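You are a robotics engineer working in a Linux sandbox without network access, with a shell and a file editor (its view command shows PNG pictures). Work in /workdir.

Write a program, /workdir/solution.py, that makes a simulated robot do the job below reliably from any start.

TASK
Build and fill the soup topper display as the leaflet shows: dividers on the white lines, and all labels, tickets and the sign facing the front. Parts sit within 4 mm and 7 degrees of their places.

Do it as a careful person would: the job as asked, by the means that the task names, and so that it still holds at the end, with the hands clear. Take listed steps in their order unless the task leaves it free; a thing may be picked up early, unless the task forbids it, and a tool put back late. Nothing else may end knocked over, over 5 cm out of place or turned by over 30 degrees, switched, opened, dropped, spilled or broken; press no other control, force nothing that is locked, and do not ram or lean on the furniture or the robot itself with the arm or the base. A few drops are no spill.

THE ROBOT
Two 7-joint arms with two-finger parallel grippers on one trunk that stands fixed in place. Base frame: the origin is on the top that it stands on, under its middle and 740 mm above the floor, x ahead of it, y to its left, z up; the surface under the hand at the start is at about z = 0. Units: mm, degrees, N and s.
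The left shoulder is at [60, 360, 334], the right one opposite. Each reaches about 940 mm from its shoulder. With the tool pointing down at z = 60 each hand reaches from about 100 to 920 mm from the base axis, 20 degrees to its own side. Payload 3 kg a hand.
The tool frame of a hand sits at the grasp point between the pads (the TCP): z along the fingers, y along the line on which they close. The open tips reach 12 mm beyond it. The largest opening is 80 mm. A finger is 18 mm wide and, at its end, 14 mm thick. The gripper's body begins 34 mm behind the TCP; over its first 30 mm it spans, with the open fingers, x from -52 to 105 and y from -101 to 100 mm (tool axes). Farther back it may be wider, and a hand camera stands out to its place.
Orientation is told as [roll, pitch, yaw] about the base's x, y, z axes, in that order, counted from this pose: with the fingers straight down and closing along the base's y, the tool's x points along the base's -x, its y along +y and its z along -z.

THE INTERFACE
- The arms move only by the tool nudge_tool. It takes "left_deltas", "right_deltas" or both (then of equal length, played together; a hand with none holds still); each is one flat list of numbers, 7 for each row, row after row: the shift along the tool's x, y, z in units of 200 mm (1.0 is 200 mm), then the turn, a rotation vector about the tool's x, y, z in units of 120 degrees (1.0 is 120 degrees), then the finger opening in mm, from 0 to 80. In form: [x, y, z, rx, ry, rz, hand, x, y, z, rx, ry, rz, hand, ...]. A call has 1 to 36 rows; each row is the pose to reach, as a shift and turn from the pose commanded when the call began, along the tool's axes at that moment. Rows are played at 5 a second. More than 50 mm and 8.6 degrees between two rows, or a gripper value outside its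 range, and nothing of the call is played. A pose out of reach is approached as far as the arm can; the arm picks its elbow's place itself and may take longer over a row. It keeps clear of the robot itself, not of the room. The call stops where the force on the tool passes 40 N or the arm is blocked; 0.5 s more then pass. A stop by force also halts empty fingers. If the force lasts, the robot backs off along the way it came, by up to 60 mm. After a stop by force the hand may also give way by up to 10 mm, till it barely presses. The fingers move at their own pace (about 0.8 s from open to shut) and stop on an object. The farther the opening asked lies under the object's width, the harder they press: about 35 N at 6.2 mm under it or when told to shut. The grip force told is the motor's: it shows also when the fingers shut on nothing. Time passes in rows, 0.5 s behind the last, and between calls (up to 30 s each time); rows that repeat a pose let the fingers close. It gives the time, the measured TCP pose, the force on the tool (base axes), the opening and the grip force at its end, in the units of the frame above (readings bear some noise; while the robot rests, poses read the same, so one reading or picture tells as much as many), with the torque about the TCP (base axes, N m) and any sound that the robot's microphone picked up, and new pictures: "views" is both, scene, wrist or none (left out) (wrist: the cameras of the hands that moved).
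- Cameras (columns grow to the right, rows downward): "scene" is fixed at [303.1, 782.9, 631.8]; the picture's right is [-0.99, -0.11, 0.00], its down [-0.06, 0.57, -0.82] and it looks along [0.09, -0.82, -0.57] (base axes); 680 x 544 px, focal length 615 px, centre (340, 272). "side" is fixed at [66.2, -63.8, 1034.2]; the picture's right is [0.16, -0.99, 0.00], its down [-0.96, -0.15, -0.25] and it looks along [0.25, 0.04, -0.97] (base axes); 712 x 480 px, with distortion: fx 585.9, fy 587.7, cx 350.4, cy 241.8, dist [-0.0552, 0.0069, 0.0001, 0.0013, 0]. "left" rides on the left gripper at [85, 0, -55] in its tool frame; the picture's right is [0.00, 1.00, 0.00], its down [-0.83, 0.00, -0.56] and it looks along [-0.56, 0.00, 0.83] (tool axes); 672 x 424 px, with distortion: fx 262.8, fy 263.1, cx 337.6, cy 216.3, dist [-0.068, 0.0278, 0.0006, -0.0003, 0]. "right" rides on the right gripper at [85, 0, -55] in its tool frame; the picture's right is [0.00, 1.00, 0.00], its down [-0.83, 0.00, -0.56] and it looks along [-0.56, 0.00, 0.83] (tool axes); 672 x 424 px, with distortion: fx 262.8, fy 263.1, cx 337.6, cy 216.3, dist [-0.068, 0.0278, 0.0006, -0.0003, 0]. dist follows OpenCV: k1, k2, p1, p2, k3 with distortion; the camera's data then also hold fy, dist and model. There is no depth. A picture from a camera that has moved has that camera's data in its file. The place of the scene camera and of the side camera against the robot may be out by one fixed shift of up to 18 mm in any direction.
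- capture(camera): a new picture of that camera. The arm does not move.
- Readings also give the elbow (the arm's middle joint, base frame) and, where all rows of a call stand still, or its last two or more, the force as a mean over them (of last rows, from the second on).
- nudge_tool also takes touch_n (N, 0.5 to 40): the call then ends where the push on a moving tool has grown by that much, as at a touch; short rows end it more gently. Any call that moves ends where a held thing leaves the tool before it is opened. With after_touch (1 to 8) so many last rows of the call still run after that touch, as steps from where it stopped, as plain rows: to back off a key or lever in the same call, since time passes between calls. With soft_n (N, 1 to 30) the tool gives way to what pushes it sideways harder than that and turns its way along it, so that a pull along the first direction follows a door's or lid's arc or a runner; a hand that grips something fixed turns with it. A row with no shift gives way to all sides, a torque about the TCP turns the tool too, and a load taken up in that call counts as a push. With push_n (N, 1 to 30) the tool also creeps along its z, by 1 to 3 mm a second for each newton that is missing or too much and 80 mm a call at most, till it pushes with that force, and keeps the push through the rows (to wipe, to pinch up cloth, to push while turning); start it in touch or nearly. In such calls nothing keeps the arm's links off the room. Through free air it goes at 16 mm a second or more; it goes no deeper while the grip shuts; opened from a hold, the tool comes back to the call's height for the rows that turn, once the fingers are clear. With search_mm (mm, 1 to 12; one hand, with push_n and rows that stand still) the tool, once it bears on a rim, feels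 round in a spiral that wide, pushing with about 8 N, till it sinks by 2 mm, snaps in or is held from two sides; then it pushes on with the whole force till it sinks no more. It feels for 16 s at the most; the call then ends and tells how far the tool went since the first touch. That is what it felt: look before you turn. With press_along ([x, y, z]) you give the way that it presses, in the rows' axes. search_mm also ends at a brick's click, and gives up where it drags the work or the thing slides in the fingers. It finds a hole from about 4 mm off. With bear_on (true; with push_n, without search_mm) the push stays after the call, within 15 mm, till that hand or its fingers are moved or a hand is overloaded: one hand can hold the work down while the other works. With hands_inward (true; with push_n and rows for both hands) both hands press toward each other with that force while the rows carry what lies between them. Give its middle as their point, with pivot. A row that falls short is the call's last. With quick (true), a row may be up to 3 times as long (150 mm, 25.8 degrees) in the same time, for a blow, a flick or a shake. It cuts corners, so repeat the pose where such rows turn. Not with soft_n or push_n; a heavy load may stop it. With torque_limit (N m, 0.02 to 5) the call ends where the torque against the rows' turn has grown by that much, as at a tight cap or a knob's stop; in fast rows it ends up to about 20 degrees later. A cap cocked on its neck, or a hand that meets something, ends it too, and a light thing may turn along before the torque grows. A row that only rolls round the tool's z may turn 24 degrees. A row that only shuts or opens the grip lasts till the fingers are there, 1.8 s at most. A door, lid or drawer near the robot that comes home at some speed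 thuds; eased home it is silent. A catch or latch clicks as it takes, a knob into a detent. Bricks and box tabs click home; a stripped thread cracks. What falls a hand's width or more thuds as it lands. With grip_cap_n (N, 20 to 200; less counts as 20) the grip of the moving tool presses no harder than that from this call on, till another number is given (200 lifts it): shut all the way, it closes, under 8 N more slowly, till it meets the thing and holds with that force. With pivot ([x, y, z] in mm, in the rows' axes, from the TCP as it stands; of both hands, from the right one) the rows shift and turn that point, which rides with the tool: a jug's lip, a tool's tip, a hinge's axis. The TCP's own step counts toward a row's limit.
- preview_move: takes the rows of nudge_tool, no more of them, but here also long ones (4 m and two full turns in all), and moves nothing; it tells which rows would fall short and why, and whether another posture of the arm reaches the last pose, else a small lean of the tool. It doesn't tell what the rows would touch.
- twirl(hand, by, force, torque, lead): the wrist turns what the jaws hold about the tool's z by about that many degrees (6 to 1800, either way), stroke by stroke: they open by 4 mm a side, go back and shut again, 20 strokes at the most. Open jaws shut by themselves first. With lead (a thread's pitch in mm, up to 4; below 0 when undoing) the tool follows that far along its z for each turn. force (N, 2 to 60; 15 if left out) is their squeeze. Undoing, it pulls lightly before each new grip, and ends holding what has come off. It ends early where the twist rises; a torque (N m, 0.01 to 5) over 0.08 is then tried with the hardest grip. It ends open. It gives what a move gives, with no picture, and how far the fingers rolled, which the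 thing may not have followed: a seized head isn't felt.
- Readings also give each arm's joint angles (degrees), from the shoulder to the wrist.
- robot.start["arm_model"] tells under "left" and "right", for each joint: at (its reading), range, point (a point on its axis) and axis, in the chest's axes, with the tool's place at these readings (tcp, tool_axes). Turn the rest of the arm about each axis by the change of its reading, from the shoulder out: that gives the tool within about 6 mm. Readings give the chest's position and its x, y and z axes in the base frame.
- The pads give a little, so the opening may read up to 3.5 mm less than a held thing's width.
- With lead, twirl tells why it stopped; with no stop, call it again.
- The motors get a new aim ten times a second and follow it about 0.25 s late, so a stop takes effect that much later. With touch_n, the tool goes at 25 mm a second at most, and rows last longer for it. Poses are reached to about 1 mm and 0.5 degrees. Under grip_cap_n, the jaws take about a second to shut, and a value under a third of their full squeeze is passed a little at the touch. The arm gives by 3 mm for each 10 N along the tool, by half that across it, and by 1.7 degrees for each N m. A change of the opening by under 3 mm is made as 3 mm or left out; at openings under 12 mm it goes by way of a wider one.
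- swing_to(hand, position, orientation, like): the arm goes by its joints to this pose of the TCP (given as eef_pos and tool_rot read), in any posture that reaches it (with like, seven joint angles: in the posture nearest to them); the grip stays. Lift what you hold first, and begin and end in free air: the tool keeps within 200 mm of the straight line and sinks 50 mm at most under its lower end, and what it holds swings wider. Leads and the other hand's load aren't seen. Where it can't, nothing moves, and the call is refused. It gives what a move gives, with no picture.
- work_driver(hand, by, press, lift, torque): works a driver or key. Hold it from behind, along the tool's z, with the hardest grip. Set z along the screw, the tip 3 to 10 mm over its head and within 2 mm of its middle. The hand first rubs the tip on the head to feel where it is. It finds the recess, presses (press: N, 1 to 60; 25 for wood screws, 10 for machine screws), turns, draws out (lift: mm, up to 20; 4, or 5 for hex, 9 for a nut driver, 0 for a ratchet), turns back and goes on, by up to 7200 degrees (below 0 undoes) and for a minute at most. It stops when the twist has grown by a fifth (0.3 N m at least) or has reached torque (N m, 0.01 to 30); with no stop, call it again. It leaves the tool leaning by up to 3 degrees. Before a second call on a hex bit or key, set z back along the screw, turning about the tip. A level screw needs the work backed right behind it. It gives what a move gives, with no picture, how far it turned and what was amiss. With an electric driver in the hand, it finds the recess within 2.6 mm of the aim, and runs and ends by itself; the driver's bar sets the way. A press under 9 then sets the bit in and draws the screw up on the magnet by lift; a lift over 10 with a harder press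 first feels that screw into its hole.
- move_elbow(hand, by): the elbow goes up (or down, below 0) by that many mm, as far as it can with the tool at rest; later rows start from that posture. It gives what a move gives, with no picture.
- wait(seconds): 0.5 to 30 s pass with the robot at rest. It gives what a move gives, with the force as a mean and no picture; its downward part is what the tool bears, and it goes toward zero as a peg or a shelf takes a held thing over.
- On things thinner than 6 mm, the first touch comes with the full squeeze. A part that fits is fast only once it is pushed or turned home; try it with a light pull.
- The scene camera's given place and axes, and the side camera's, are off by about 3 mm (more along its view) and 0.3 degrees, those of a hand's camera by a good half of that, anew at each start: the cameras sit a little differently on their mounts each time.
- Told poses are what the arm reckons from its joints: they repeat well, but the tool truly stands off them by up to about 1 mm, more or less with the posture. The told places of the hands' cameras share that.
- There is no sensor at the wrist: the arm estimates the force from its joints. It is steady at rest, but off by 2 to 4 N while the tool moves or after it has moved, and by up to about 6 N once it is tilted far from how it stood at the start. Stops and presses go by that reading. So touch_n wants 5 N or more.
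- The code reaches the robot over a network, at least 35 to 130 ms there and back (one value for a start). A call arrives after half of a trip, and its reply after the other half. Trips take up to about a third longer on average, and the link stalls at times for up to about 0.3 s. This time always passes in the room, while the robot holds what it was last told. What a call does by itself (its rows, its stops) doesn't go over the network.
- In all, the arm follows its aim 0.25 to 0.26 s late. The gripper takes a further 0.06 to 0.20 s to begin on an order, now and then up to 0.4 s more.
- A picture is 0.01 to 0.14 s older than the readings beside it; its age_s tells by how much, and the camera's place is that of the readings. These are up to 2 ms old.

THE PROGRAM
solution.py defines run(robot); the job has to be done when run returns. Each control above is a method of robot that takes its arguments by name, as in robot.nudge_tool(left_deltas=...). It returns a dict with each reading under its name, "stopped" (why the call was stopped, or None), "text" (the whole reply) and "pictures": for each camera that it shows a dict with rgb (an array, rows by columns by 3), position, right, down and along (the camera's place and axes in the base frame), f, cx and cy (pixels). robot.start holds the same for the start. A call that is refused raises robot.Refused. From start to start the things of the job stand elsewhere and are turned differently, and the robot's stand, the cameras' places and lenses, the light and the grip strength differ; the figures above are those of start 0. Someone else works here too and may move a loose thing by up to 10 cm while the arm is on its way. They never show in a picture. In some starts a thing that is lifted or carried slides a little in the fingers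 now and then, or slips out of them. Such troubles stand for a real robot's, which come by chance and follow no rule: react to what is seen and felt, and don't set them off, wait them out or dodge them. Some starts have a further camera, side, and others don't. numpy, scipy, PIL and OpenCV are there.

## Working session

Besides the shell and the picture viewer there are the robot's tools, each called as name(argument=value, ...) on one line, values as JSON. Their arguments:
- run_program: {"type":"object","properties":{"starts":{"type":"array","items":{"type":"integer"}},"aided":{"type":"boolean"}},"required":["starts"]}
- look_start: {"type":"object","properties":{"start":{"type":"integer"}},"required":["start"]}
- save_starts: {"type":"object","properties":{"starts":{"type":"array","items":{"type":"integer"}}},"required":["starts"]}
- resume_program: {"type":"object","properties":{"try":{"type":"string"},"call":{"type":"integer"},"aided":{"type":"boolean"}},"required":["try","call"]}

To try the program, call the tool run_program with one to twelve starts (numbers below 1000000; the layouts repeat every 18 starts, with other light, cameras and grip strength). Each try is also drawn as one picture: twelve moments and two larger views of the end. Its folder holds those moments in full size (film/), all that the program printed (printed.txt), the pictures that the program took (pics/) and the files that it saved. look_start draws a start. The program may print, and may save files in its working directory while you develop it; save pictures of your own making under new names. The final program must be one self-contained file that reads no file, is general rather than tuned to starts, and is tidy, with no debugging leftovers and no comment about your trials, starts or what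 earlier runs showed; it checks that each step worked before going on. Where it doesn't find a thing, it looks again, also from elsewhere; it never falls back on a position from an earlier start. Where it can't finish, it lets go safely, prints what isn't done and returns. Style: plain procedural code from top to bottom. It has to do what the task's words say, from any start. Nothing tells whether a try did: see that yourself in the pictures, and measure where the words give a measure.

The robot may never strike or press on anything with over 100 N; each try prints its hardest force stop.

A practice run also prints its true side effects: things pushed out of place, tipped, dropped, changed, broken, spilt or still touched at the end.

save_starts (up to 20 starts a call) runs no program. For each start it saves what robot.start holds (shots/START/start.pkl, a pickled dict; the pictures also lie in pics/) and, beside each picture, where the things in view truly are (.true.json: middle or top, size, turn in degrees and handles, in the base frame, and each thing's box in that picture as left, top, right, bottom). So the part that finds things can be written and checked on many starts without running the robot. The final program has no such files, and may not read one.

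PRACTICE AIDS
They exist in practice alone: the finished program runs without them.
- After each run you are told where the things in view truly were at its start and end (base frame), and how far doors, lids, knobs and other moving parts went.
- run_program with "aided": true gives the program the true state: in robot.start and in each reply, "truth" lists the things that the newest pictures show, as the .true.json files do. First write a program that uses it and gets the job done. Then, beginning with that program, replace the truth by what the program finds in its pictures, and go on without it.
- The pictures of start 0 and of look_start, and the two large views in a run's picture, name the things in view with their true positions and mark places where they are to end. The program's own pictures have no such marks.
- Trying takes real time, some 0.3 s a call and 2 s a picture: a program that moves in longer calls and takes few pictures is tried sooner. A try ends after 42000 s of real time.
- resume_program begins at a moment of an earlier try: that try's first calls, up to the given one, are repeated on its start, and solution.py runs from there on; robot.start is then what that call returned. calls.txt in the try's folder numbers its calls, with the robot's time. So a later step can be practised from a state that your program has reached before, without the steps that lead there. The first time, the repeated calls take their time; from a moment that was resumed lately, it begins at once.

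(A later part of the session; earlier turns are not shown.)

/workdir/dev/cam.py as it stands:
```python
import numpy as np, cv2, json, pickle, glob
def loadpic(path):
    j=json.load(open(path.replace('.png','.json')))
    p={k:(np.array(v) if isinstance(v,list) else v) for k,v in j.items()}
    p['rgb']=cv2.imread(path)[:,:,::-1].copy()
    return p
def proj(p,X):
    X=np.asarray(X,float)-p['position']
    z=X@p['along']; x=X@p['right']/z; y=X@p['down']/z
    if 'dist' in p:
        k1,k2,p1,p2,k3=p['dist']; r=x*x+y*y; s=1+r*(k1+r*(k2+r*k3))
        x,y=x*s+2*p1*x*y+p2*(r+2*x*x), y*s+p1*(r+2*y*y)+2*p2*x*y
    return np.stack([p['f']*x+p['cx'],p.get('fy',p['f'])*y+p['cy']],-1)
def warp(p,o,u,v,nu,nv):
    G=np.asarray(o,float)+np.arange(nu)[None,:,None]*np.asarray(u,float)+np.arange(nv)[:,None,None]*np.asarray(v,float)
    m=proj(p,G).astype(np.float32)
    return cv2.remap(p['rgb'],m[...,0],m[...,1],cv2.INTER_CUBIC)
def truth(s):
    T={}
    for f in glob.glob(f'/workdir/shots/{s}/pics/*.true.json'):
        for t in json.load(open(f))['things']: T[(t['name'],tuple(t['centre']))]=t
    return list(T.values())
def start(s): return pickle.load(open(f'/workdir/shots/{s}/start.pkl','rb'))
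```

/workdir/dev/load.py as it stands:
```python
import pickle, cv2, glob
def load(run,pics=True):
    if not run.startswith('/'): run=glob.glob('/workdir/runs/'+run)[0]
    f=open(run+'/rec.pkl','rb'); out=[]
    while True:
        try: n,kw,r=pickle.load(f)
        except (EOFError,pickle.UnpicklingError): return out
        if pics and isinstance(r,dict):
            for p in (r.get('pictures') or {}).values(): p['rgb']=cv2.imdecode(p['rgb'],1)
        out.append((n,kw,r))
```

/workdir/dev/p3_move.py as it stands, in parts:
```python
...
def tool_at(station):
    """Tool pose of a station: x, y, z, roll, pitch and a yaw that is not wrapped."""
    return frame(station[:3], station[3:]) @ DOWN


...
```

View /workdir/view/a.png

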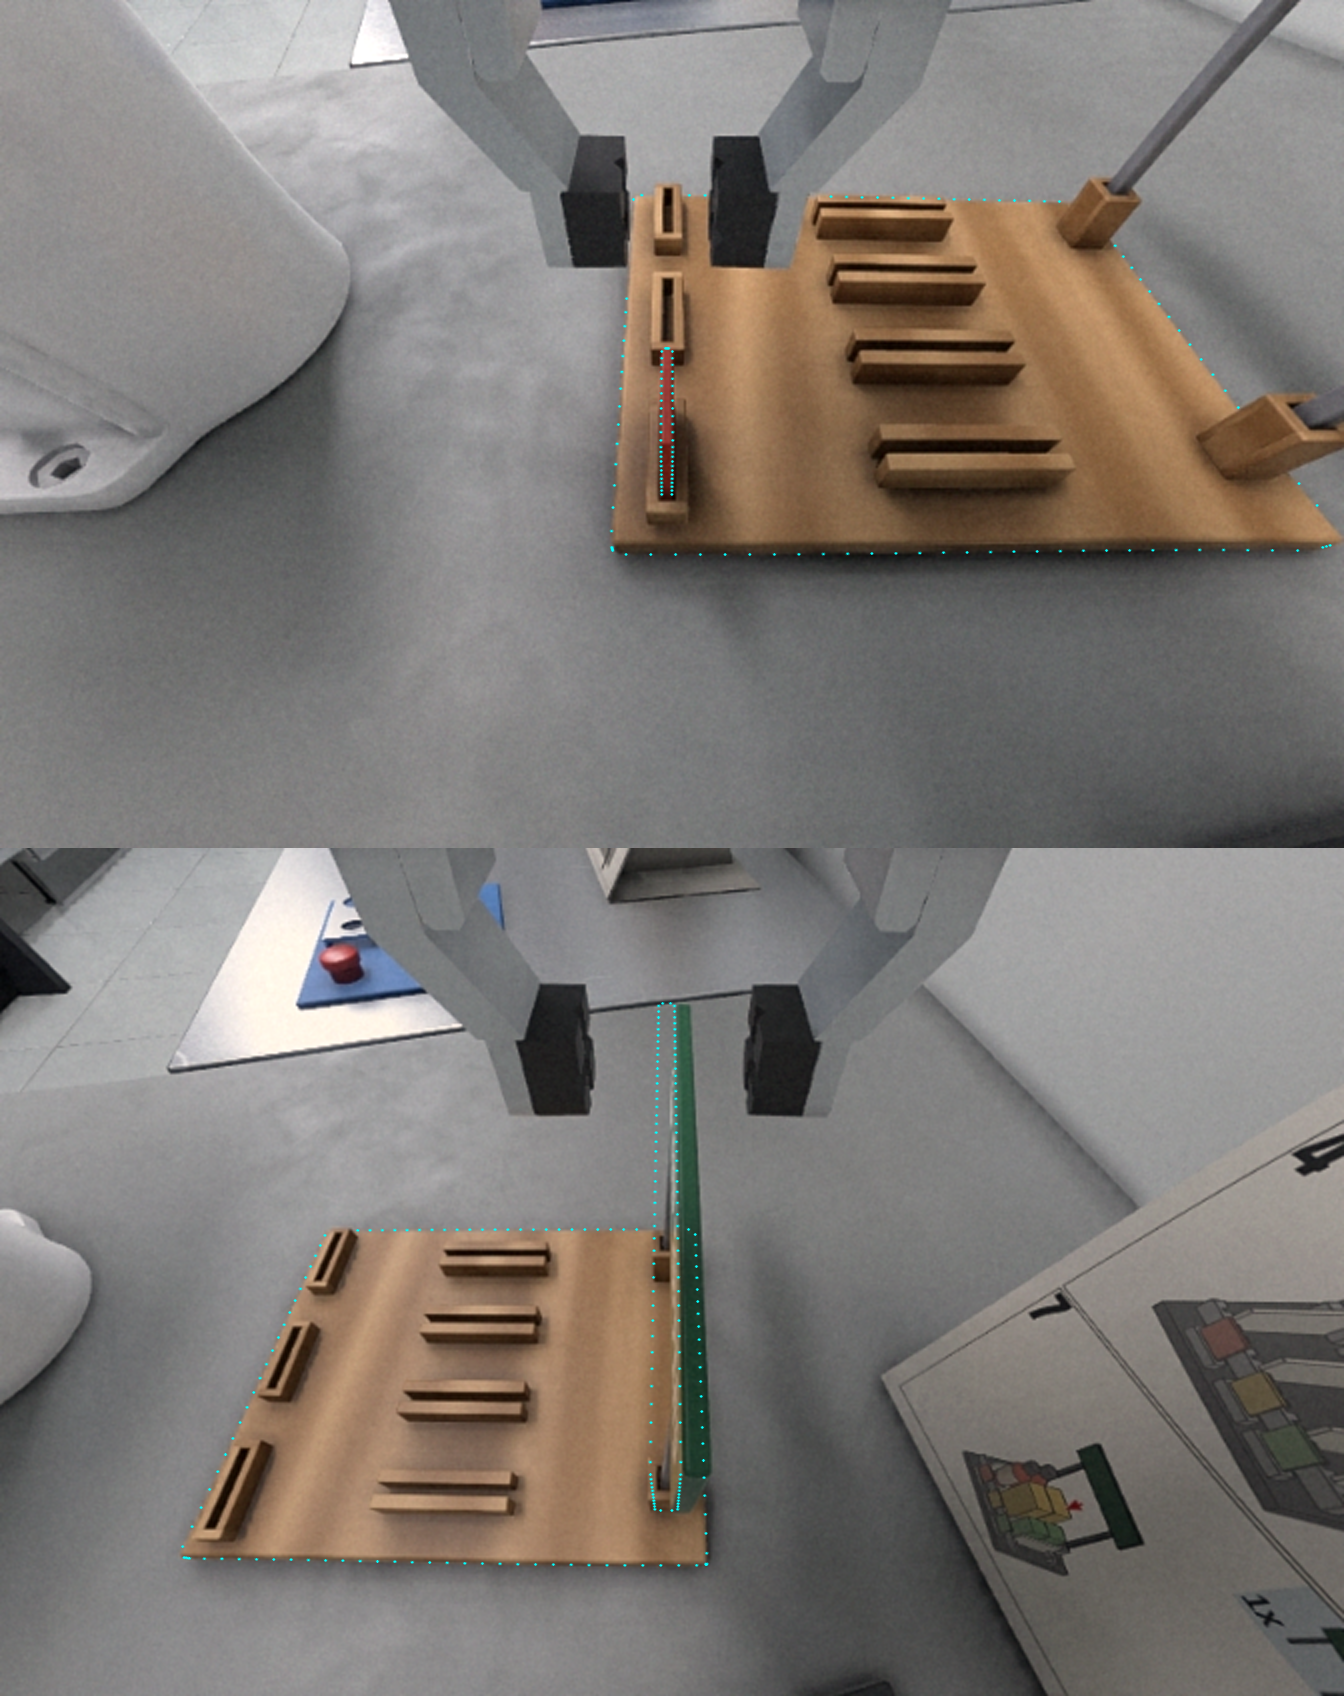

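```bash
cd /workdir/dev && python3 - <<'EOF'
from off import *
import glob
for run in sorted(glob.glob('/workdir/runs/01[25]_*')):
    R=[r for r in load(run,False) if not r[0].startswith('snap') and isinstance(r[2],dict)]; last=R[0][2]; out=[]
    for i,(n,kw,r) in enumerate(R):
        if n=='nudge_tool':
            h='left' if 'left_deltas' in kw else 'right'; T0=tool_at([*last[h+'_eef_pos'],*last[h+'_tool_rot']]); T1=tool_at([*r[h+'_eef_pos'],*r[h+'_tool_rot']])
            rows=np.reshape(kw[h+'_deltas'],(-1,7)); want=rows[-1,:3]*200; got=(np.linalg.inv(T0)@T1)[:3,3]
            if not r['stopped'] and 'push_n' not in kw and np.linalg.norm(want-got)>2.5+0.01*np.linalg.norm(want): out.append((i,np.int32(want).tolist(),np.int32(got-want).tolist(),int(last[h+'_tool_rot'][1]),int(r[h+'_joint angles'][5])))
            elif not r['stopped'] and abs(want[2]+64)<2.5 and 3<abs(want[0])<25: out.append(('ok',i,np.int32(want).tolist(),np.round(got-want,1).tolist()))
        if n in('nudge_tool','swing_to'): last=r
    print(run[-11:],out[:6])
EOF
```

```text
/012_start0 []
012_start12 [('ok', 47, [-3, 0, -64], [0.7, -0.7, 0.4]), ('ok', 230, [7, 0, -63], [0.3, 0.2, 0.0])]
012_start16 [('ok', 120, [4, 0, -64], [0.9, 0.2, 1.5]), ('ok', 206, [5, 0, -64], [-0.5, -0.2, 0.1])]
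/012_start7 [('ok', 157, [4, 0, -64], [-0.2, 0.5, -0.1]), ('ok', 212, [3, 0, -64], [0.2, 0.7, -0.3])]
/012_start8 [('ok', 43, [8, 0, -63], [-0.3, -0.2, 0.0]), (93, [0, 0, 41], [-1, 0, -7], 0, 7), ('ok', 110, [4, 0, -64], [0.0, 0.5, 0.0])]
/012_start9 []
/015_start0 [(465, [0, 0, 4], [0, 0, -2], 0, 33)]
015_start12 [(33, [8, 0, -63], [-7, 0, 1], 20, 27), ('ok', 330, [8, 0, -63], [-0.1, -0.0, -0.4]), ('ok', 379, [4, 0, -64], [0.5, -0.2, -0.1])]
/015_start8 [('ok', 34, [8, 0, -63], [-0.1, -0.1, 0.3]), (731, [28, -23, 9], [-1, 2, -13], -12, 68), (736, [-209, 38, 24], [2, -3, 11], -11, 40)]
/015_start9 []
```

```bash
cd /workdir && wc -l dev/p*.py && cat dev/p0*.py dev/p1*.py dev/p2*.py
```

```text
   31 dev/p0_head.py
  129 dev/p1_geom.py
  190 dev/p2_shapes.py
  158 dev/p3_move.py
  364 dev/p4_see.py
  170 dev/p5_room.py
  327 dev/p6_find.py
  223 dev/p7_plan.py
  286 dev/p8_do.py
    8 dev/posture.py
 1886 total
"""Build and fill the soup topper display.

Everything is found with the hand cameras by fitting solid models to the pictures. Each part is
looked at before it is gripped, measured in the fingers and against the base before it is set in,
and checked once it is let go. Units are mm, degrees and N. A thing's own frame has its origin
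under its middle, z up and its front towards -x.
"""
from contextlib import suppress
from functools import lru_cache
from itertools import islice
from types import SimpleNamespace

import cv2
import numpy as np
from scipy.ndimage import gaussian_filter1d, maximum_filter1d
from scipy.optimize import linear_sum_assignment
from scipy.spatial import cKDTree
from scipy.spatial.transform import Rotation


class Record(SimpleNamespace):
    """Named fields; two records are equal only if they are the same one."""
    __eq__, __ne__, __hash__ = object.__eq__, object.__ne__, object.__hash__


class Setback(Exception):
    """A step went wrong; the program looks at things anew and tries again."""


class NoWay(Setback):
    """A hand cannot get to a place; nothing has moved."""
# ---------------------------------------------------------------- geometry

NEARLY_ONE = np.cos(np.radians(8))


def frame(position=(0, 0, 0), angles=(0, 0, 0)):
    """4x4 pose from a position and roll, pitch, yaw; also for arrays of them."""
    angles = np.asarray(angles, float)
    shape = np.broadcast_shapes(np.shape(position), angles.shape)[:-1]
    pose = np.tile(np.eye(4), (*shape, 1, 1))
    pose[..., :3, :3] = Rotation.from_euler("xyz", angles, degrees=True).as_matrix()
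    pose[..., :3, 3] = position
    return pose


def apply(pose, points):
    return np.asarray(points, float) @ pose[:3, :3].T + pose[:3, 3]


def raised(pose, height):
    return frame((0, 0, height)) @ pose


def level(pose):
    """The pose set flat on the bench."""
    return frame((*pose[:2, 3], 0), (0, 0, np.degrees(np.arctan2(pose[1, 0], pose[0, 0]))))


def straightened(pose):
    """The pose without a slight lean: an axis that is nearly vertical becomes vertical."""
    axis = np.argmax(np.abs(pose[2, :3]))
    new = pose.copy()
    if abs(pose[2, axis]) > NEARLY_ONE:
        turn = Rotation.align_vectors([(0, 0, np.sign(pose[2, axis]))], [pose[:3, axis]])[0]
        new[:3, :3] = turn.as_matrix() @ pose[:3, :3]
    return new


def is_upright(pose):
    return pose[2, 2] > NEARLY_ONE


def from_axes(position, y, z):
    pose = frame(position)
    pose[:3, :3] = np.c_[np.cross(y, z), y, z]
    return pose


def gap(a, b):
    """Distance and angle between two poses."""
    cosine = (np.sum(a[:3, :3] * b[:3, :3]) - 1) / 2
    return float(np.linalg.norm(a[:3, 3] - b[:3, 3])), float(np.degrees(np.arccos(np.clip(cosine, -1, 1))))


def wrap(angle):
    return (angle + 180.0) % 360.0 - 180.0


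def unit(vectors):
    return vectors / np.maximum(np.linalg.norm(vectors, axis=-1, keepdims=True), 1e-9)


def span(middle, width):
    return middle - width / 2, middle + width / 2


def grid(*axes):
    return np.stack(np.meshgrid(*axes, indexing="ij"), -1).reshape(-1, len(axes)).astype(float)


def every_face(centre, normal):
    return True


def top_face(centre, normal):
    return normal[2] > 0.9


def no_face(centre, normal):
    return False


def loft(rings, lit=no_face, tint=(0, 0, 0), step=4.0):
    """A convex solid through stacked rings of corners, with sample points on its edges and faces.

    lit(centre, normal) tells which faces stand out, and tint is the mix of red, green and blue
    in which they are brighter than what lies around them. A row of edges holds a point, the
    edge's direction, the normals of its two faces, whether these are lit, the tint and a weight.
    A row of spots holds a point, its normal, its area and whether it is lit."""
    rings = np.asarray(rings, float)
    count = rings.shape[1]
    corners = rings.reshape(-1, 3)
    faces = [list(range(count))[::-1], list(range(len(corners) - count, len(corners)))]
    for k in range(0, len(corners) - count, count):
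        faces += [[k + i, k + (i + 1) % count, k + count + (i + 1) % count, k + count + i] for i in range(count)]
    centres = np.array([corners[face].mean(0) for face in faces])
    normals = unit(np.array([np.cross(corners[face], corners[np.roll(face, -1)]).sum(0) for face in faces]))
    shown = [bool(lit(centre, normal)) for centre, normal in zip(centres, normals)]
    owner = {(face[i - 1], face[i]): k for k, face in enumerate(faces) for i in range(len(face))}
    edges, spots = [], []
    for (i, j), a in owner.items():
        b = owner[(j, i)]
        if i < j:
            along = corners[j] - corners[i]
            n = max(1, int(np.linalg.norm(along) / step + 0.5))
            shares = (0.35, 0.45, 0.55, 0.65) if count == 4 and n == 1 else (np.arange(n) + 0.5) / n
            edges += [[*(corners[i] + along * share), *unit(along), *normals[a], *normals[b],
                       shown[a], shown[b], *tint, len(shares) ** -0.5] for share in shares]
    for face, centre, normal, show in zip(faces, centres, normals, shown):
        quads = [corners[face]] if len(face) == 4 else [
            np.array([centre, centre, corners[face[i - 1]], corners[face[i]]]) for i in range(len(face))]
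        for a, b, c, d in quads:
            area = np.linalg.norm(np.cross(c - a, d - b)) / 2
            nu, nv = [max(1, int(np.linalg.norm(side) / (2 * step) + 0.7)) for side in (c - d, d - a)]
            spots += [[*((a + (b - a) * u) * (1 - v) + (d + (c - d) * u) * v), *normal, area / (nu * nv), show]
                      for u in (np.arange(nu) + 0.5) / nu for v in (np.arange(nv) + 0.5) / nv]
    return Record(planes=np.c_[normals, (normals * centres).sum(1)], corners=corners,
                  edges=np.array(edges), spots=np.array(spots))


def box(xs, ys, zs, *looks, **options):
    (x0, x1), (y0, y1) = sorted(xs), sorted(ys)
    return loft([[(x0, y0, z), (x1, y0, z), (x1, y1, z), (x0, y1, z)] for z in zs], *looks, **options)


def lathe(profile, *looks, sides, **options):
    turn = np.arange(sides) * 2 * np.pi / sides
    rings = [np.c_[r * np.cos(turn), r * np.sin(turn), np.full(sides, z)] for r, z in profile]
    return loft(rings, *looks, **options)
# ---------------------------------------------------------------- the things and their places

DOWN = np.diag([-1.0, 1.0, -1.0, 1.0])  # the tool with all three angles at zero

BRIGHT, DARK = (0.33, 0.33, 0.33), (-0.33, -0.33, -0.33)
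TINT = {"red": (1, -0.5, -0.5), "yellow": (0, 1, -1), "green": (-1.3, 2, -0.7), "teal": (-2.5, 2.5, 0),
        "wood": (1, 0, -1), "white": (0, 0, 1), "paper": (3, 0, -2.7)}
HUES = {"red": (4, 13, 0.33), "yellow": (45, 10, 0.45), "green": (102, 28, 0.2), "teal": (146, 18, 0.14),
        "wood": (27, 8, 0.2)}  # hue, its leeway, least saturation

FLOOR = 12.0  # top of the base plate
LINES = (-72.0, -36.0, 24.0, 72.0)
LANES = {"green": -54.0, "yellow": -6.0, "red": 48.0}
TICKET_X, SIGN_X, PRODUCT_X, TEETH_X = -79.0, 75.0, 21.5, 43.0

BLOCK_TOP = 10.0
RAILS = frame([(0, y, BLOCK_TOP) for y in (-63, -21, 21, 63)])  # where the block holds the dividers,
HOLDERS = frame([(-98, y, BLOCK_TOP) for y in (-63, 0, 63)])  # the tickets
STAND = frame((98, 0, BLOCK_TOP))  # and the sign

BACK_WALL, RIGHT_WALL, LEFT_EDGE, FRONT_EDGE = 375.0, -600.0, 600.0, -400.0  # of the bench, from the base


def grips_at(point, bearings, width, cost=0.0, spare=12.0):
    """Tool poses in a thing's frame: at one point, from the given bearings and at every pitch."""
    return [Record(pose=frame(point, (0, pitch, bearing)) @ DOWN, width=width, cost=cost, spare=spare, sink=0)
            for bearing in bearings for pitch in range(-180, 180, 10)]


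def model(colour, size, solids, grips=(), pinches=(), prints=(), squeeze=200):
    """A kind of thing. Its first solid is the one that shows its colour.

    grips are for when it stands; pinches (a point and an axis) tell where it can be held when it has
    fallen. prints holds the ink on its front and on its back: half width, bottom and top of each
    patch as shares of the face, and how dense it is."""
    edges = np.vstack([solid.edges for solid in solids])
    spots = np.random.default_rng(0).permutation(solids[0].spots[solids[0].spots[:, 7] > 0])
    spots[:, 6] *= max(1, len(spots) / 600)
    cloud = np.vstack([edges[:, :3]] + [np.r_[solid.corners, solid.spots[:, :3]] for solid in solids])
    cloud = cloud[np.unique(np.round(cloud / 3), axis=0, return_index=True)[1]]
    bounds = np.array([np.c_[solid.corners.min(0), solid.corners.max(0)].ravel() for solid in solids])
    return Record(colour=colour, size=np.array(size, float), middle=np.array([0, 0, size[2] / 2]),
                  heart=bounds[0].reshape(3, 2).mean(1), solids=solids, bounds=bounds, cloud=cloud,
                  spots=spots[:600], edges=edges[edges[:, 12:14].any(1)],
                  grips=grips, pinches=pinches, prints=prints, squeeze=squeeze)


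def base_model():
    solids = [box((-90, 90), (-100, 100), (0, FLOOR), every_face, DARK, step=7)]
    solids += [box((-40, 40), span(y, 3), (FLOOR - 0.1, FLOOR), top_face, BRIGHT, step=7) for y in LINES]
    for side in (1, -1):
        solids.append(box((side * 53.3, side * 57), (-94, 94), (FLOOR, 30.5), top_face, BRIGHT, step=7))
        solids += [box((side * TEETH_X, side * 53.3), span(y, 7), (FLOOR, 27.6), top_face, BRIGHT)
                   for y in range(-90, 91, 12)]
        solids.append(box(span(SIGN_X, 14.8), span(side * 60, 16.7), (FLOOR, 40.6), top_face, BRIGHT, step=3))
        solids.append(box(span(SIGN_X, 7.1), span(side * 60, 9.2), (40.5, 40.6), top_face, DARK, step=3))
    for y in LANES.values():
        solids.append(box(span(TICKET_X, 10.9), span(y, 39.7), (FLOOR, 23.4), top_face, BRIGHT))
        solids.append(box(span(TICKET_X, 4.4), span(y, 33.3), (23.3, 23.4), top_face, DARK))
    kind = model("dark", (180, 200, FLOOR), solids)
    x, z = np.abs(kind.edges[:, 0]), kind.edges[:, 2]
    kind.edges = kind.edges[~((x > 52) & (x < 54) & (z > 20))]  # where the teeth meet the walls
    return kind


def block_model():
    solids = [box((-115, 115), (-90, 90), (0, BLOCK_TOP), every_face, TINT["wood"], step=8)]
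    solids += [box((-30, 30), span(y, 13), (BLOCK_TOP, 20)) for y in RAILS[:, 1, 3]]
    solids += [box(span(x, 12), span(y, 41), (BLOCK_TOP, 20)) for x, y in HOLDERS[:, :2, 3]]
    solids += [box(span(STAND[0, 3], 15), span(y, 17), (BLOCK_TOP, 36)) for y in (-60, 60)]
    return model("wood", (230, 180, BLOCK_TOP), solids)


def leaflet_model():
    rings = [[(x0, -210, z), (x1, -210, z), (x1, 210, z), (x0, 210, z)] for x0, x1, z in ((-96, 96, 0), (68, 76, 265))]
    return model("paper", (192, 420, 265), [loft(rings, lambda c, n: n[0] < -0.5, TINT["paper"], step=12)])


def divider_model():
    solids = [box((-52, 52), (-2, 2), (0, 38), every_face, TINT["white"])]
    grips = [grip for x in (0, -25, 25) for grip in grips_at((x, 0, 31), (0, 180), 4, abs(x))]
    pinches = [((x, 0, 19), (0, 0, 1), 38) for x in (-38, 38, -20, 20, 0)]
    pinches += [((x, 0, z), (0, 1, 0), 4) for x in (0, -40, 40) for z in (7, 31)]
    return model("white", (104, 4, 38), solids, grips, pinches)


def ticket_model(colour):
    solid = box((-1.5, 1.5), (-16, 16), (0, 40), every_face, TINT[colour], step=2.5)
    grips = grips_at((0, 0, 35), (90, -90), 3) + grips_at((0, 0, 35), (0, 180), 32, 40, spare=8)
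    pinches = [((0, 0, z), (0, 1, 0), 32) for z in (30, 12)] + [((0, 0, z), (1, 0, 0), 3) for z in (35, 5)]
    pinches += [((0, y, 20), (1, 0, 0), 3) for y in (-11, 11)] + [((0, 0, 20), (0, 0, 1), 40)]
    prints = ([(0.44, 0.34, 0.63, 0.8), (0.3, 0.69, 0.79, 0.4), (0.3, 0.86, 0.96, 0.4)], [])
    return model(colour, (3, 32, 40), [solid], grips, pinches, prints)


def sign_model():
    solids = [box((-3, 3), (-85, 85), (102, 146), every_face, TINT["teal"])]
    solids += [box((-3, 3), span(y, 8), (0, 102), every_face, BRIGHT) for y in (-60, 60)]
    grips = [grip for side in (1, -1) for grip in grips_at((0, side * 25, 134), (-90 * side,), 6, spare=24)]
    pinches = [((0, y, 124), (0, 0, 1), 44) for y in (-38, 38, 0)]
    pinches += [((0, y, z), (1, 0, 0), 6) for y, z in ((-25, 134), (25, 134), (-73, 124), (73, 124))]
    return model("teal", (6, 170, 146), solids, grips, pinches, ([(0.44, 0.3, 0.7, 0.5)], []))


def carton_model(colour, width, height):
    solid = box((-20, 20), span(0, width), (0, height), lambda c, n: n[0] < 0.5, TINT[colour])
    grips = grips_at((0, 0, height - 8), (0, 180), width, spare=14)
    grips += grips_at((0, 0, height - 8), (90, -90), 40, 15, spare=14)
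    pinches = [((0, 0, z), axis, across) for z in (height - 14, height / 2, 14)
               for axis, across in (((1, 0, 0), 40), ((0, 1, 0), width))]
    front = [(0.36, 0.88, 0.94, 0.3), (0.27, 0.7, 0.81, 0.6), (0.32, 0.53, 0.65, 0.6), (0.14, 0.34, 0.45, 0.25),
             (0.2, 0.23, 0.33, 0.9)]
    back = [(0.42, 0.4, 0.95, 0.1), (0.34, 0.11, 0.29, 0.45)]
    return model(colour, (40, width, height), [solid], grips, pinches, (front, back), squeeze=20)


def bottle_model():
    def unlabelled(centre, normal):
        return not (16 < centre[2] < 63 and normal[0] < -np.cos(np.radians(67.5)))

    profile = [(18, 0), (20, 3), (20, 16), (20, 63), (20, 70), (15.3, 82), (11, 89)]
    body = lathe(profile, unlabelled, TINT["red"], sides=32, step=5)
    cap = lathe([(12.3, 89), (12.3, 106)], every_face, DARK, sides=24)
    body.spots = body.spots[body.spots[:, 2] < 82]  # the cap hides the neck
    grips = [grip for bearing in range(-180, 180, 20)  # the label's edge shows best from a little aside
             for grip in grips_at((0, 0, 105), (bearing,), 24.6, abs(abs(bearing) - 40) / 2, spare=14)]
    turns = np.radians(np.arange(0, 180, 15))
    pinches = [((0, 0, z), (np.cos(turn), np.sin(turn), 0), across)
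               for z, across in ((97, 24.6), (55, 40), (25, 40)) for turn in turns]
    return model("red", (40, 40, 106), [body, cap], grips, pinches)


def pad_edges(opening):
    """Edges of the dark finger pads that the hand's camera sees, in the tool frame, as loft gives edges."""
    lines = (((9.2, 2, 8.8), (9.2, 7.5, 8.8)), ((9.2, 9, 7.3), (9.2, 9, -4.7)),
             ((7.2, 7.9, -6.15), (-6, 7.9, -6.15)), ((-8, 6.9, -6.15), (-8, 2, -6.15)))
    rows = []
    for side in (1, -1):
        for start, end in (np.array(lines) + (0, opening / 2, 0)) * (1, side, 1):
            rows += [[*point, *unit(start - end) * side, 1, 0, -1, 0, 0, 0, 1, 0, *DARK, 1]
                     for point in np.linspace(start, end, 6)]
    return np.array(rows)


BASE, BLOCK, LEAFLET, DIVIDER, SIGN = base_model(), block_model(), leaflet_model(), divider_model(), sign_model()
PLATE = model("dark", BASE.size, BASE.solids[:1])
TICKETS = {colour: ticket_model(colour) for colour in LANES}
HERB, CROUTON, BOTTLE = carton_model("green", 28, 62), carton_model("yellow", 52, 92), bottle_model()
PRODUCTS = {"herb carton": HERB, "crouton carton": CROUTON, "chili bottle": BOTTLE}
ARM_FOOT = model(None, (150, 150, 400), [lathe([(72, 0), (58, 80), (58, 400)], sides=20, step=8)])
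MAST = model(None, (110, 110, 900), [lathe([(52, 0), (52, 45), (45, 105)], sides=16, step=8),
                                     box((-130, 45), (-36, 36), (50, 110), step=8),
                                     box((-90, -25), (-25, 25), (110, 900), step=12)])


def new_thing(name, kind, pose=None):
    """A thing on the bench. If the base or block carries it, on is that one and place its seat there.

    If a hand holds it, in_tool is its pose in that hand. Its pose is None while it is lost."""
    return Record(name=name, kind=kind, pose=pose, last_pose=pose, on=None, place=None,
                  hand=None, in_tool=None, grip=None, views=[])


def lose(thing):
    thing.pose, thing.on, thing.place, thing.hand, thing.views = None, None, None, None, []


def put(cell, thing, pose):
    """Note a new pose of a thing, and of all that it carries."""
    for other in cell.things:
        if other.on is thing and other.pose is not None:
            put(cell, other, pose @ np.linalg.inv(thing.last_pose) @ other.pose)
    thing.pose = thing.last_pose = pose


def others(cell, *but):
    return [thing for thing in cell.things if thing.pose is not None and thing not in but]


def is_product(thing):
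    return thing.kind in PRODUCTS.values()


def new_seat(carrier, place, cost=0.0):
    """A place for a thing, in the frame of the base or the block, or with no carrier on the bench."""
    return Record(carrier=carrier, place=place, cost=cost)


def seat_pose(seat):
    return seat.place if seat.carrier is None else seat.carrier.pose @ seat.place
```

```bash
cd /workdir && cat dev/p3*.py dev/p5*.py
```

```text
# ---------------------------------------------------------------- moving the arms

SIDE = {"left": 1, "right": -1}
OTHER = {"left": "right", "right": "left"}


def tool_at(station):
    """Tool pose of a station: x, y, z, roll, pitch and a yaw that is not wrapped."""
    return frame(station[:3], station[3:]) @ DOWN


def tool_now(cell, hand):
    return tool_at([*cell.readings[hand + "_eef_pos"], *cell.readings[hand + "_tool_rot"]])


def joints_now(cell, hand):
    return np.array(cell.readings[hand + "_joint angles"])


def station_of(cell, hand, pose, roll_joint=-45.0):
    """The station of a tool pose whose yaw keeps the last joint nearest to the given angle."""
    angles = Rotation.from_matrix((pose @ DOWN)[:3, :3]).as_euler("xyz", degrees=True)
    outward = apply(pose, (0, 0, -200)) - cell.shoulder[hand]
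    middle = np.degrees(np.arctan2(outward[1], outward[0])) + SIDE[hand] * roll_joint
    return np.r_[pose[:3, 3], angles[:2], middle + wrap(angles[2] - middle)]


def station_now(cell, hand):
    return station_of(cell, hand, tool_now(cell, hand), joints_now(cell, hand)[6])


def between(stations, step, turn):
    """Stations along a path, without its first, no farther apart than step and turn."""
    path = []
    for a, b in zip(stations, stations[1:]):
        change = np.subtract(b, a)
        count = int(max(np.linalg.norm(change[:3]) / step, np.linalg.norm(change[3:] * (2, 1, 1)) / turn)) + 1
        path += [a + change * (k + 1) / count for k in range(count)]
    return path


def rows_for(cell, hand, path):
    back = np.linalg.inv(tool_now(cell, hand))
    rows = []
    for station in path:
        local = back @ tool_at(station)
        turn = Rotation.from_matrix(local[:3, :3]).as_rotvec(degrees=True)
        rows += [*local[:3, 3] / 200, *turn / 120, cell.opening[hand]]
    return {hand + "_deltas": [float(value) for value in rows]}


def move(cell, hand, stations, step=40.0, **options):
    """Go through the stations; True if the hand got to the last one without a stop."""
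    cell.parked[hand] = False
    path = between([station_now(cell, hand), *stations], step, 7.5)
    path.append(path[-1])
    while path:
        count = len(path) if len(path) <= 22 else 20
        goal = tool_at(path[count - 1])
        leeway = 3 + 0.015 * gap(tool_now(cell, hand), goal)[0]
        cell.readings = cell.robot.nudge_tool(**rows_for(cell, hand, path[:count]), **options)
        follow_load(cell, hand)
        shift, turn = gap(tool_now(cell, hand), goal)
        if cell.readings["stopped"] or shift > leeway or turn > 2.5:
            log("   move ended", hand, shift, turn, path[count - 1], joints_now(cell, hand), cell.readings[hand + "_ft_force"])  #dev
            return False
        path = path[count:]
    return True


def go(cell, hand, *tools, step=25):
    """A short straight move through tool poses."""
    joint = joints_now(cell, hand)[6]
    if not move(cell, hand, [station_of(cell, hand, tool, joint) for tool in tools], step):
        raise Setback("the " + hand + " hand was stopped")


def feel_to(cell, hand, tool, step):
    """Go to a tool pose, but stop at a touch; gives how far short of it the hand ends."""
    way = unit((tool - tool_now(cell, hand))[:3, 3])
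    move(cell, hand, [station_of(cell, hand, tool, joints_now(cell, hand)[6])], step, touch_n=7)
    return (tool - tool_now(cell, hand))[:3, 3] @ way


def held_by(cell, hand):
    return next((thing for thing in cell.things if thing.hand == hand), None)


def grips_well(cell, hand, grip):
    return max(0.6, grip.width - 5) < cell.readings[hand + "_grip_width"] < grip.width + 3


def follow_load(cell, hand):
    """Note where the hand has taken its load, and whether it still has it."""
    thing = held_by(cell, hand)
    if thing is not None:
        put(cell, thing, tool_now(cell, hand) @ thing.in_tool)
        if not grips_well(cell, hand, thing.grip) or "left the tool" in (cell.readings["stopped"] or ""):
            log("SLIP", thing.name, thing.pose[:3, 3], cell.readings[hand + "_grip_width"])  #dev
            lose(thing)
            raise Setback("the " + thing.name + " left the fingers")


def set_fingers(cell, hand, opening, **options):
    """Open or shut the fingers on the spot."""
    cell.opening[hand] = float(np.clip(opening, 0, 80))
    cell.readings = cell.robot.nudge_tool(**rows_for(cell, hand, [station_now(cell, hand)] * 3), **options)


def arm_model(start, hand):
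    """An arm's joints and its tool, as they stand at the start, in the base frame."""
    told, chest = start["arm_model"][hand], frame(start["chest position"])
    chest[:3, :3] = np.transpose(start["chest axes"])
    return Record(at=np.array(told["at"]), limits=np.transpose(told["range"]), points=apply(chest, told["point"]),
                  axes=unit(told["axis"] @ chest[:3, :3].T), tool=chest @ from_axes(told["tcp"], *told["tool_axes"][1:]))


def arm_pose(arm, angles):
    """The tool's pose at these joint angles, and the axis and the place of each joint."""
    links = np.tile(np.eye(4), (8, 1, 1))
    links[1:, :3, :3] = Rotation.from_rotvec(arm.axes * (angles - arm.at)[:, None], degrees=True).as_matrix()
    links[1:, :3, 3] = arm.points - np.einsum("kij,kj->ki", links[1:, :3, :3], arm.points)
    for k in range(1, 8):
        links[k] = links[k - 1] @ links[k]
    axes, points = [np.einsum("kij,kj->ki", links[:7, :3, :3], part) for part in (arm.axes, arm.points)]
    return links[7] @ arm.tool, axes, points + links[:7, :3, 3]


def arm_follows(cell, hand, stations):
    """Whether the arm, moving its joints as little as it can, gets along a way with its elbow off the wall."""
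    arm, angles = cell.arm[hand], joints_now(cell, hand)
    wall = min(bench(cell)[1][0] + 120, cell.readings[hand + "_elbow"][1] - 10)
    for goal in map(tool_at, between([station_now(cell, hand), *stations], 40, 10)):
        for _ in range(2):
            tool, axes, points = arm_pose(arm, angles)
            turn = Rotation.from_matrix(goal[:3, :3] @ tool[:3, :3].T).as_rotvec()
            error = np.r_[(goal - tool)[:3, 3] / 1000, turn]
            rates = np.c_[np.cross(axes, tool[:3, 3] - points) / 1000, axes].T
            wanted = angles + np.degrees(np.linalg.pinv(rates) @ error)
            rates[:, wanted != np.clip(wanted, *arm.limits)] = 0
            angles = np.clip(angles + np.degrees(np.linalg.pinv(rates) @ error), *arm.limits)
        if points[3, 1] < wall or np.linalg.norm(error[:3]) > 0.02 or np.linalg.norm(turn) > 0.1:
            log("   arm cannot follow", hand, goal[:3, 3], np.int32(angles), points[3, 1])  #dev
            return False
    return True


def in_reach(cell, hand, stations):
    """Whether the arm can go through the stations, by our own reckoning and by the robot's."""
    if not arm_follows(cell, hand, stations):
        return False
    path = between([station_now(cell, hand), *stations], 400.0, 60.0)
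    try:
        text = cell.robot.preview_move(**rows_for(cell, hand, path))["text"]
    except cell.robot.Refused:
        return False
    if "fall short" in text: log("   preview:", len(path), text[:170])  #dev
    return "fall short" not in text
# ---------------------------------------------------------------- keeping clear of things

def hand_bounds(opening):
    """Boxes around the hand in the tool frame, each with the margin that it keeps."""
    rows = [(-22, 22, -101, 101, -80, -34, 5), (-31, 31, -101, 101, -112, -65, 5),  # body
            (-52, -20, -18, 18, -82, -45, 3), (72, 112, -20, 20, -85, -48, 5), (25, 95, -14, 14, -115, -70, 5),
            (-46, 46, -90, 90, -155, -110, 5), (-52, 52, -52, 52, -290, -150, 5)]  # wrist
    for side in (1, -1):
        for x, y0, y1, z0, z1 in ((9, 0, 14, -8, 12), (10, 2, 20, -21, -8), (11, 6, 26, -34, -21)):
            rows.append((-x, x, *sorted(side * (opening / 2 + y) for y in (y0, y1)), z0, z1, 1))
    return np.array(rows, float)


@lru_cache
def hand_model(opening):
    """The hand as a thing, for the other one to keep clear of."""
    return model(None, (160, 200, 300), [box(*row[:6].reshape(3, 2), step=6) for row in hand_bounds(opening)])


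def box_distance(points, bounds):
    """Distance of each point from each box; below 0 inside."""
    beyond = np.maximum(bounds[:, 0:6:2] - points[:, None], points[:, None] - bounds[:, 1:6:2])
    return np.linalg.norm(np.maximum(beyond, 0), axis=-1) + np.minimum(beyond.max(-1), 0)


def forearm(cell, hand, tool):
    """Points along the forearm, with the elbow up."""
    joint, axis = apply(tool, (0, 0, -207)), tool[:3, 2]
    back = cell.shoulder[hand] + (0, 0, 300) - joint
    wrist = joint + 88 * unit(back - axis * (back @ axis))
    out = wrist - cell.shoulder[hand]
    length = np.linalg.norm(out)
    along = np.clip((length ** 2 + 327 ** 2 - 393 ** 2) / (2 * length), -327, 327)
    up = unit(np.array([0, 0, 1.0]) - unit(out) * unit(out)[2])
    elbow = cell.shoulder[hand] + unit(out) * along + up * np.sqrt(327 ** 2 - along ** 2)
    return wrist + np.outer((0, 0.2, 0.4), elbow - wrist)


def obstacles(cell, *but, more=()):
    """The surface points of all that stands about, and the thing that each belongs to."""
    things = [*others(cell, *but), *more]
    points = np.vstack([apply(thing.pose, thing.kind.cloud) for thing in things])
    owners = np.repeat(np.arange(len(things)), [len(thing.kind.cloud) for thing in things])
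    tall = (points[:, 2] > 110) & np.array([thing.kind is not ARM_FOOT for thing in things])[owners]
    return Record(things=things, points=points, owners=owners, tall=tall)


def load_room(scene, kind, pose):
    """How far a thing at that pose is from all else."""
    local = (scene.points - pose[:3, 3]) @ pose[:3, :3]
    near = (np.abs(local - kind.middle) < kind.size / 2 + 30).all(1)
    floor = apply(pose, np.vstack([solid.corners for solid in kind.solids]))[:, 2].min()
    return min(floor, box_distance(local[near], kind.bounds).min(initial=30))


def hand_room(cell, scene, hand, tool, opening):
    """How much room the hand has to each thing of the scene, and last to the bench and its walls."""
    bounds = hand_bounds(opening)
    room = np.full(len(scene.things) + 1, 30.0)
    local = (scene.points - tool[:3, 3]) @ tool[:3, :3]
    near = ((local > (-85, -135, -320)) & (local < (145, 135, 45))).all(1)
    np.minimum.at(room, scene.owners[near], (box_distance(local[near], bounds) - bounds[:, 6]).min(1))
    arm = forearm(cell, hand, tool)
    np.minimum.at(room, scene.owners[scene.tall],
                  np.linalg.norm(scene.points[scene.tall, None] - arm, axis=-1).min(1) - 68)
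    middles = apply(tool, (bounds[:, 0:6:2] + bounds[:, 1:6:2]) / 2)
    halves = (bounds[:, 1:6:2] - bounds[:, 0:6:2]) / 2 @ np.abs(tool[:3, :3]).T + bounds[:, 6:]
    (_, back), (right, _) = bench(cell)
    room[-1] = min(30, (middles - halves)[:, 2].min(), back - 8 - (middles + halves)[:, 0].max(),
                   (middles - halves)[:, 1].min() - right - 8)
    return room


def hands_clear(still, opening, tool, other_opening):
    """Whether a hand can come straight in to a tool pose, and the still one then draw straight back."""
    bounds, cloud = hand_bounds(other_opening), hand_model(round(opening)).cloud
    for back, other_back in ((0, 0), (0, 20), (0, 45), (20, 0), (45, 0)):
        local = np.linalg.inv(tool @ frame((0, 0, -other_back))) @ still @ frame((0, 0, -back))
        if (box_distance(apply(local, cloud), bounds) - bounds[:, 6]).min() < 2:
            return False
    return True


def room_at(cell, scene, hand, station, opening, load=None):
    """The least room of the hand and of its load, which is a kind and its pose in the tool."""
    tool = tool_at(station)
    room = hand_room(cell, scene, hand, tool, opening).min()
    return room if load is None else min(room, load_room(scene, load[0], tool @ load[1]))


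def pushed_out(cell, hand, station):
    """The station moved away from the arms' feet and the mast, to where the hand can turn freely."""
    station = np.array(station, float)
    for centre, least in ((np.zeros(2), 200), (cell.shoulder[OTHER[hand]][:2], 250), (cell.shoulder[hand][:2], 330)):
        away = station[:2] - centre
        station[:2] += unit(away) * max(0, least - np.linalg.norm(away))
    return station


def route(cell, scene, hand, start, end, opening, load=None):
    """The lowest clear way from one station to another, as stations without the first; or None."""
    ends = [room_at(cell, scene, hand, station, opening, load) for station in (start, end)]
    far = np.linalg.norm(start[:3] - end[:3]) > 60 or np.abs(start[3:] - end[3:]).max() > 20
    lowest = max(min(start[2], end[2]), 140 if load is None and far else 0)
    for height in lowest + np.array([0, 15, 30, 50, 75, 100, 135, 175, 220, 280]):
        ups = [np.r_[station[:2], max(station[2], height), station[3:]] for station in (start, end)]
        outs = [pushed_out(cell, hand, up) if far else up for up in ups]
        middle = [pushed_out(cell, hand, outs[0] + (outs[1] - outs[0]) * k) for k in (1 / 3, 2 / 3)] if far else []
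        for way in ([outs[0], *middle, outs[1], end], [ups[0], outs[0], *middle, outs[1], ups[1], end]):
            for station in between([start, *way], 14, 7):
                needed = min(12, *(min(room - 1, 4) + max(0, np.linalg.norm(station[:2] - at[:2]) - 15) / 5
                                   for room, at in zip(ends, (start, end))))
                if room_at(cell, scene, hand, station, opening, load) < needed:
                    break
            else:
                return way
    return None


def unwind(cell, scene, hand):
    """Bring an empty arm that has wound itself up back to a posture with its elbow up."""
    station, angles = station_now(cell, hand), joints_now(cell, hand)
    if abs(angles[2]) < 20:
        return
    for rise in (0, 40, 80, 120):
        there = station + (0, 0, rise, 0, 0, 0)
        if there[2] > 130 and room_at(cell, scene, hand, there, cell.opening[hand]) >= 25:
            if rise and not move(cell, hand, [there]):
                return
            reach = tool_at(there)[:3, 3] - 200 * tool_at(there)[:3, 2] - cell.shoulder[hand]
            like = [np.degrees(np.arctan2(reach[1], reach[0])), angles[1], 0, angles[3], 0, *angles[5:]]
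            with suppress(cell.robot.Refused):
                cell.readings = cell.robot.swing_to(hand=hand, position=cell.readings[hand + "_eef_pos"], like=like,
                                                    orientation=cell.readings[hand + "_tool_rot"])
            log("   unwound", np.int32(angles), np.int32(joints_now(cell, hand)), gap(tool_at(there), tool_now(cell, hand)))  #dev
            return


def way_to(cell, hand, end):
    """A clear way for the hand, with what it holds, from where it is; or None."""
    thing, other = held_by(cell, hand), OTHER[hand]
    opening = max(cell.opening[hand], cell.readings[hand + "_grip_width"])
    beside = new_thing("hand", hand_model(round(cell.readings[other + "_grip_width"])), tool_now(cell, other))
    scene = obstacles(cell, thing, more=[] if cell.parked[other] else [beside])
    if thing is None and cell.parked[other]:
        unwind(cell, scene, hand)
    return route(cell, scene, hand, station_now(cell, hand), np.array(end, float), opening,
                 thing and (thing.kind, thing.in_tool))


def travel(cell, hand, end, onward=None):
    """Take the hand, with what it holds, to a station; with onward, only if it can then go on through these."""
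    way = way_to(cell, hand, end)
    if way is None or not (arm_follows(cell, hand, way) if onward is None else in_reach(cell, hand, way + onward)):
        raise NoWay("there is no clear way for the " + hand + " hand")
    if not move(cell, hand, way, step=30 if held_by(cell, hand) else 45):
        raise Setback("the " + hand + " hand was stopped on its way")


def park(cell, hand):
    if not cell.parked[hand]:
        (_, back), (right, _) = bench(cell)
        spots = {"left": (320, 680, 430, 0, 0, 40), "right": (min(520, back - 160), right + 170, 500, 0, 0, 0)}
        travel(cell, hand, spots[hand])
        cell.parked[hand] = True


def take_over(cell, hand):
    park(cell, OTHER[hand])
    cell.working = hand
```

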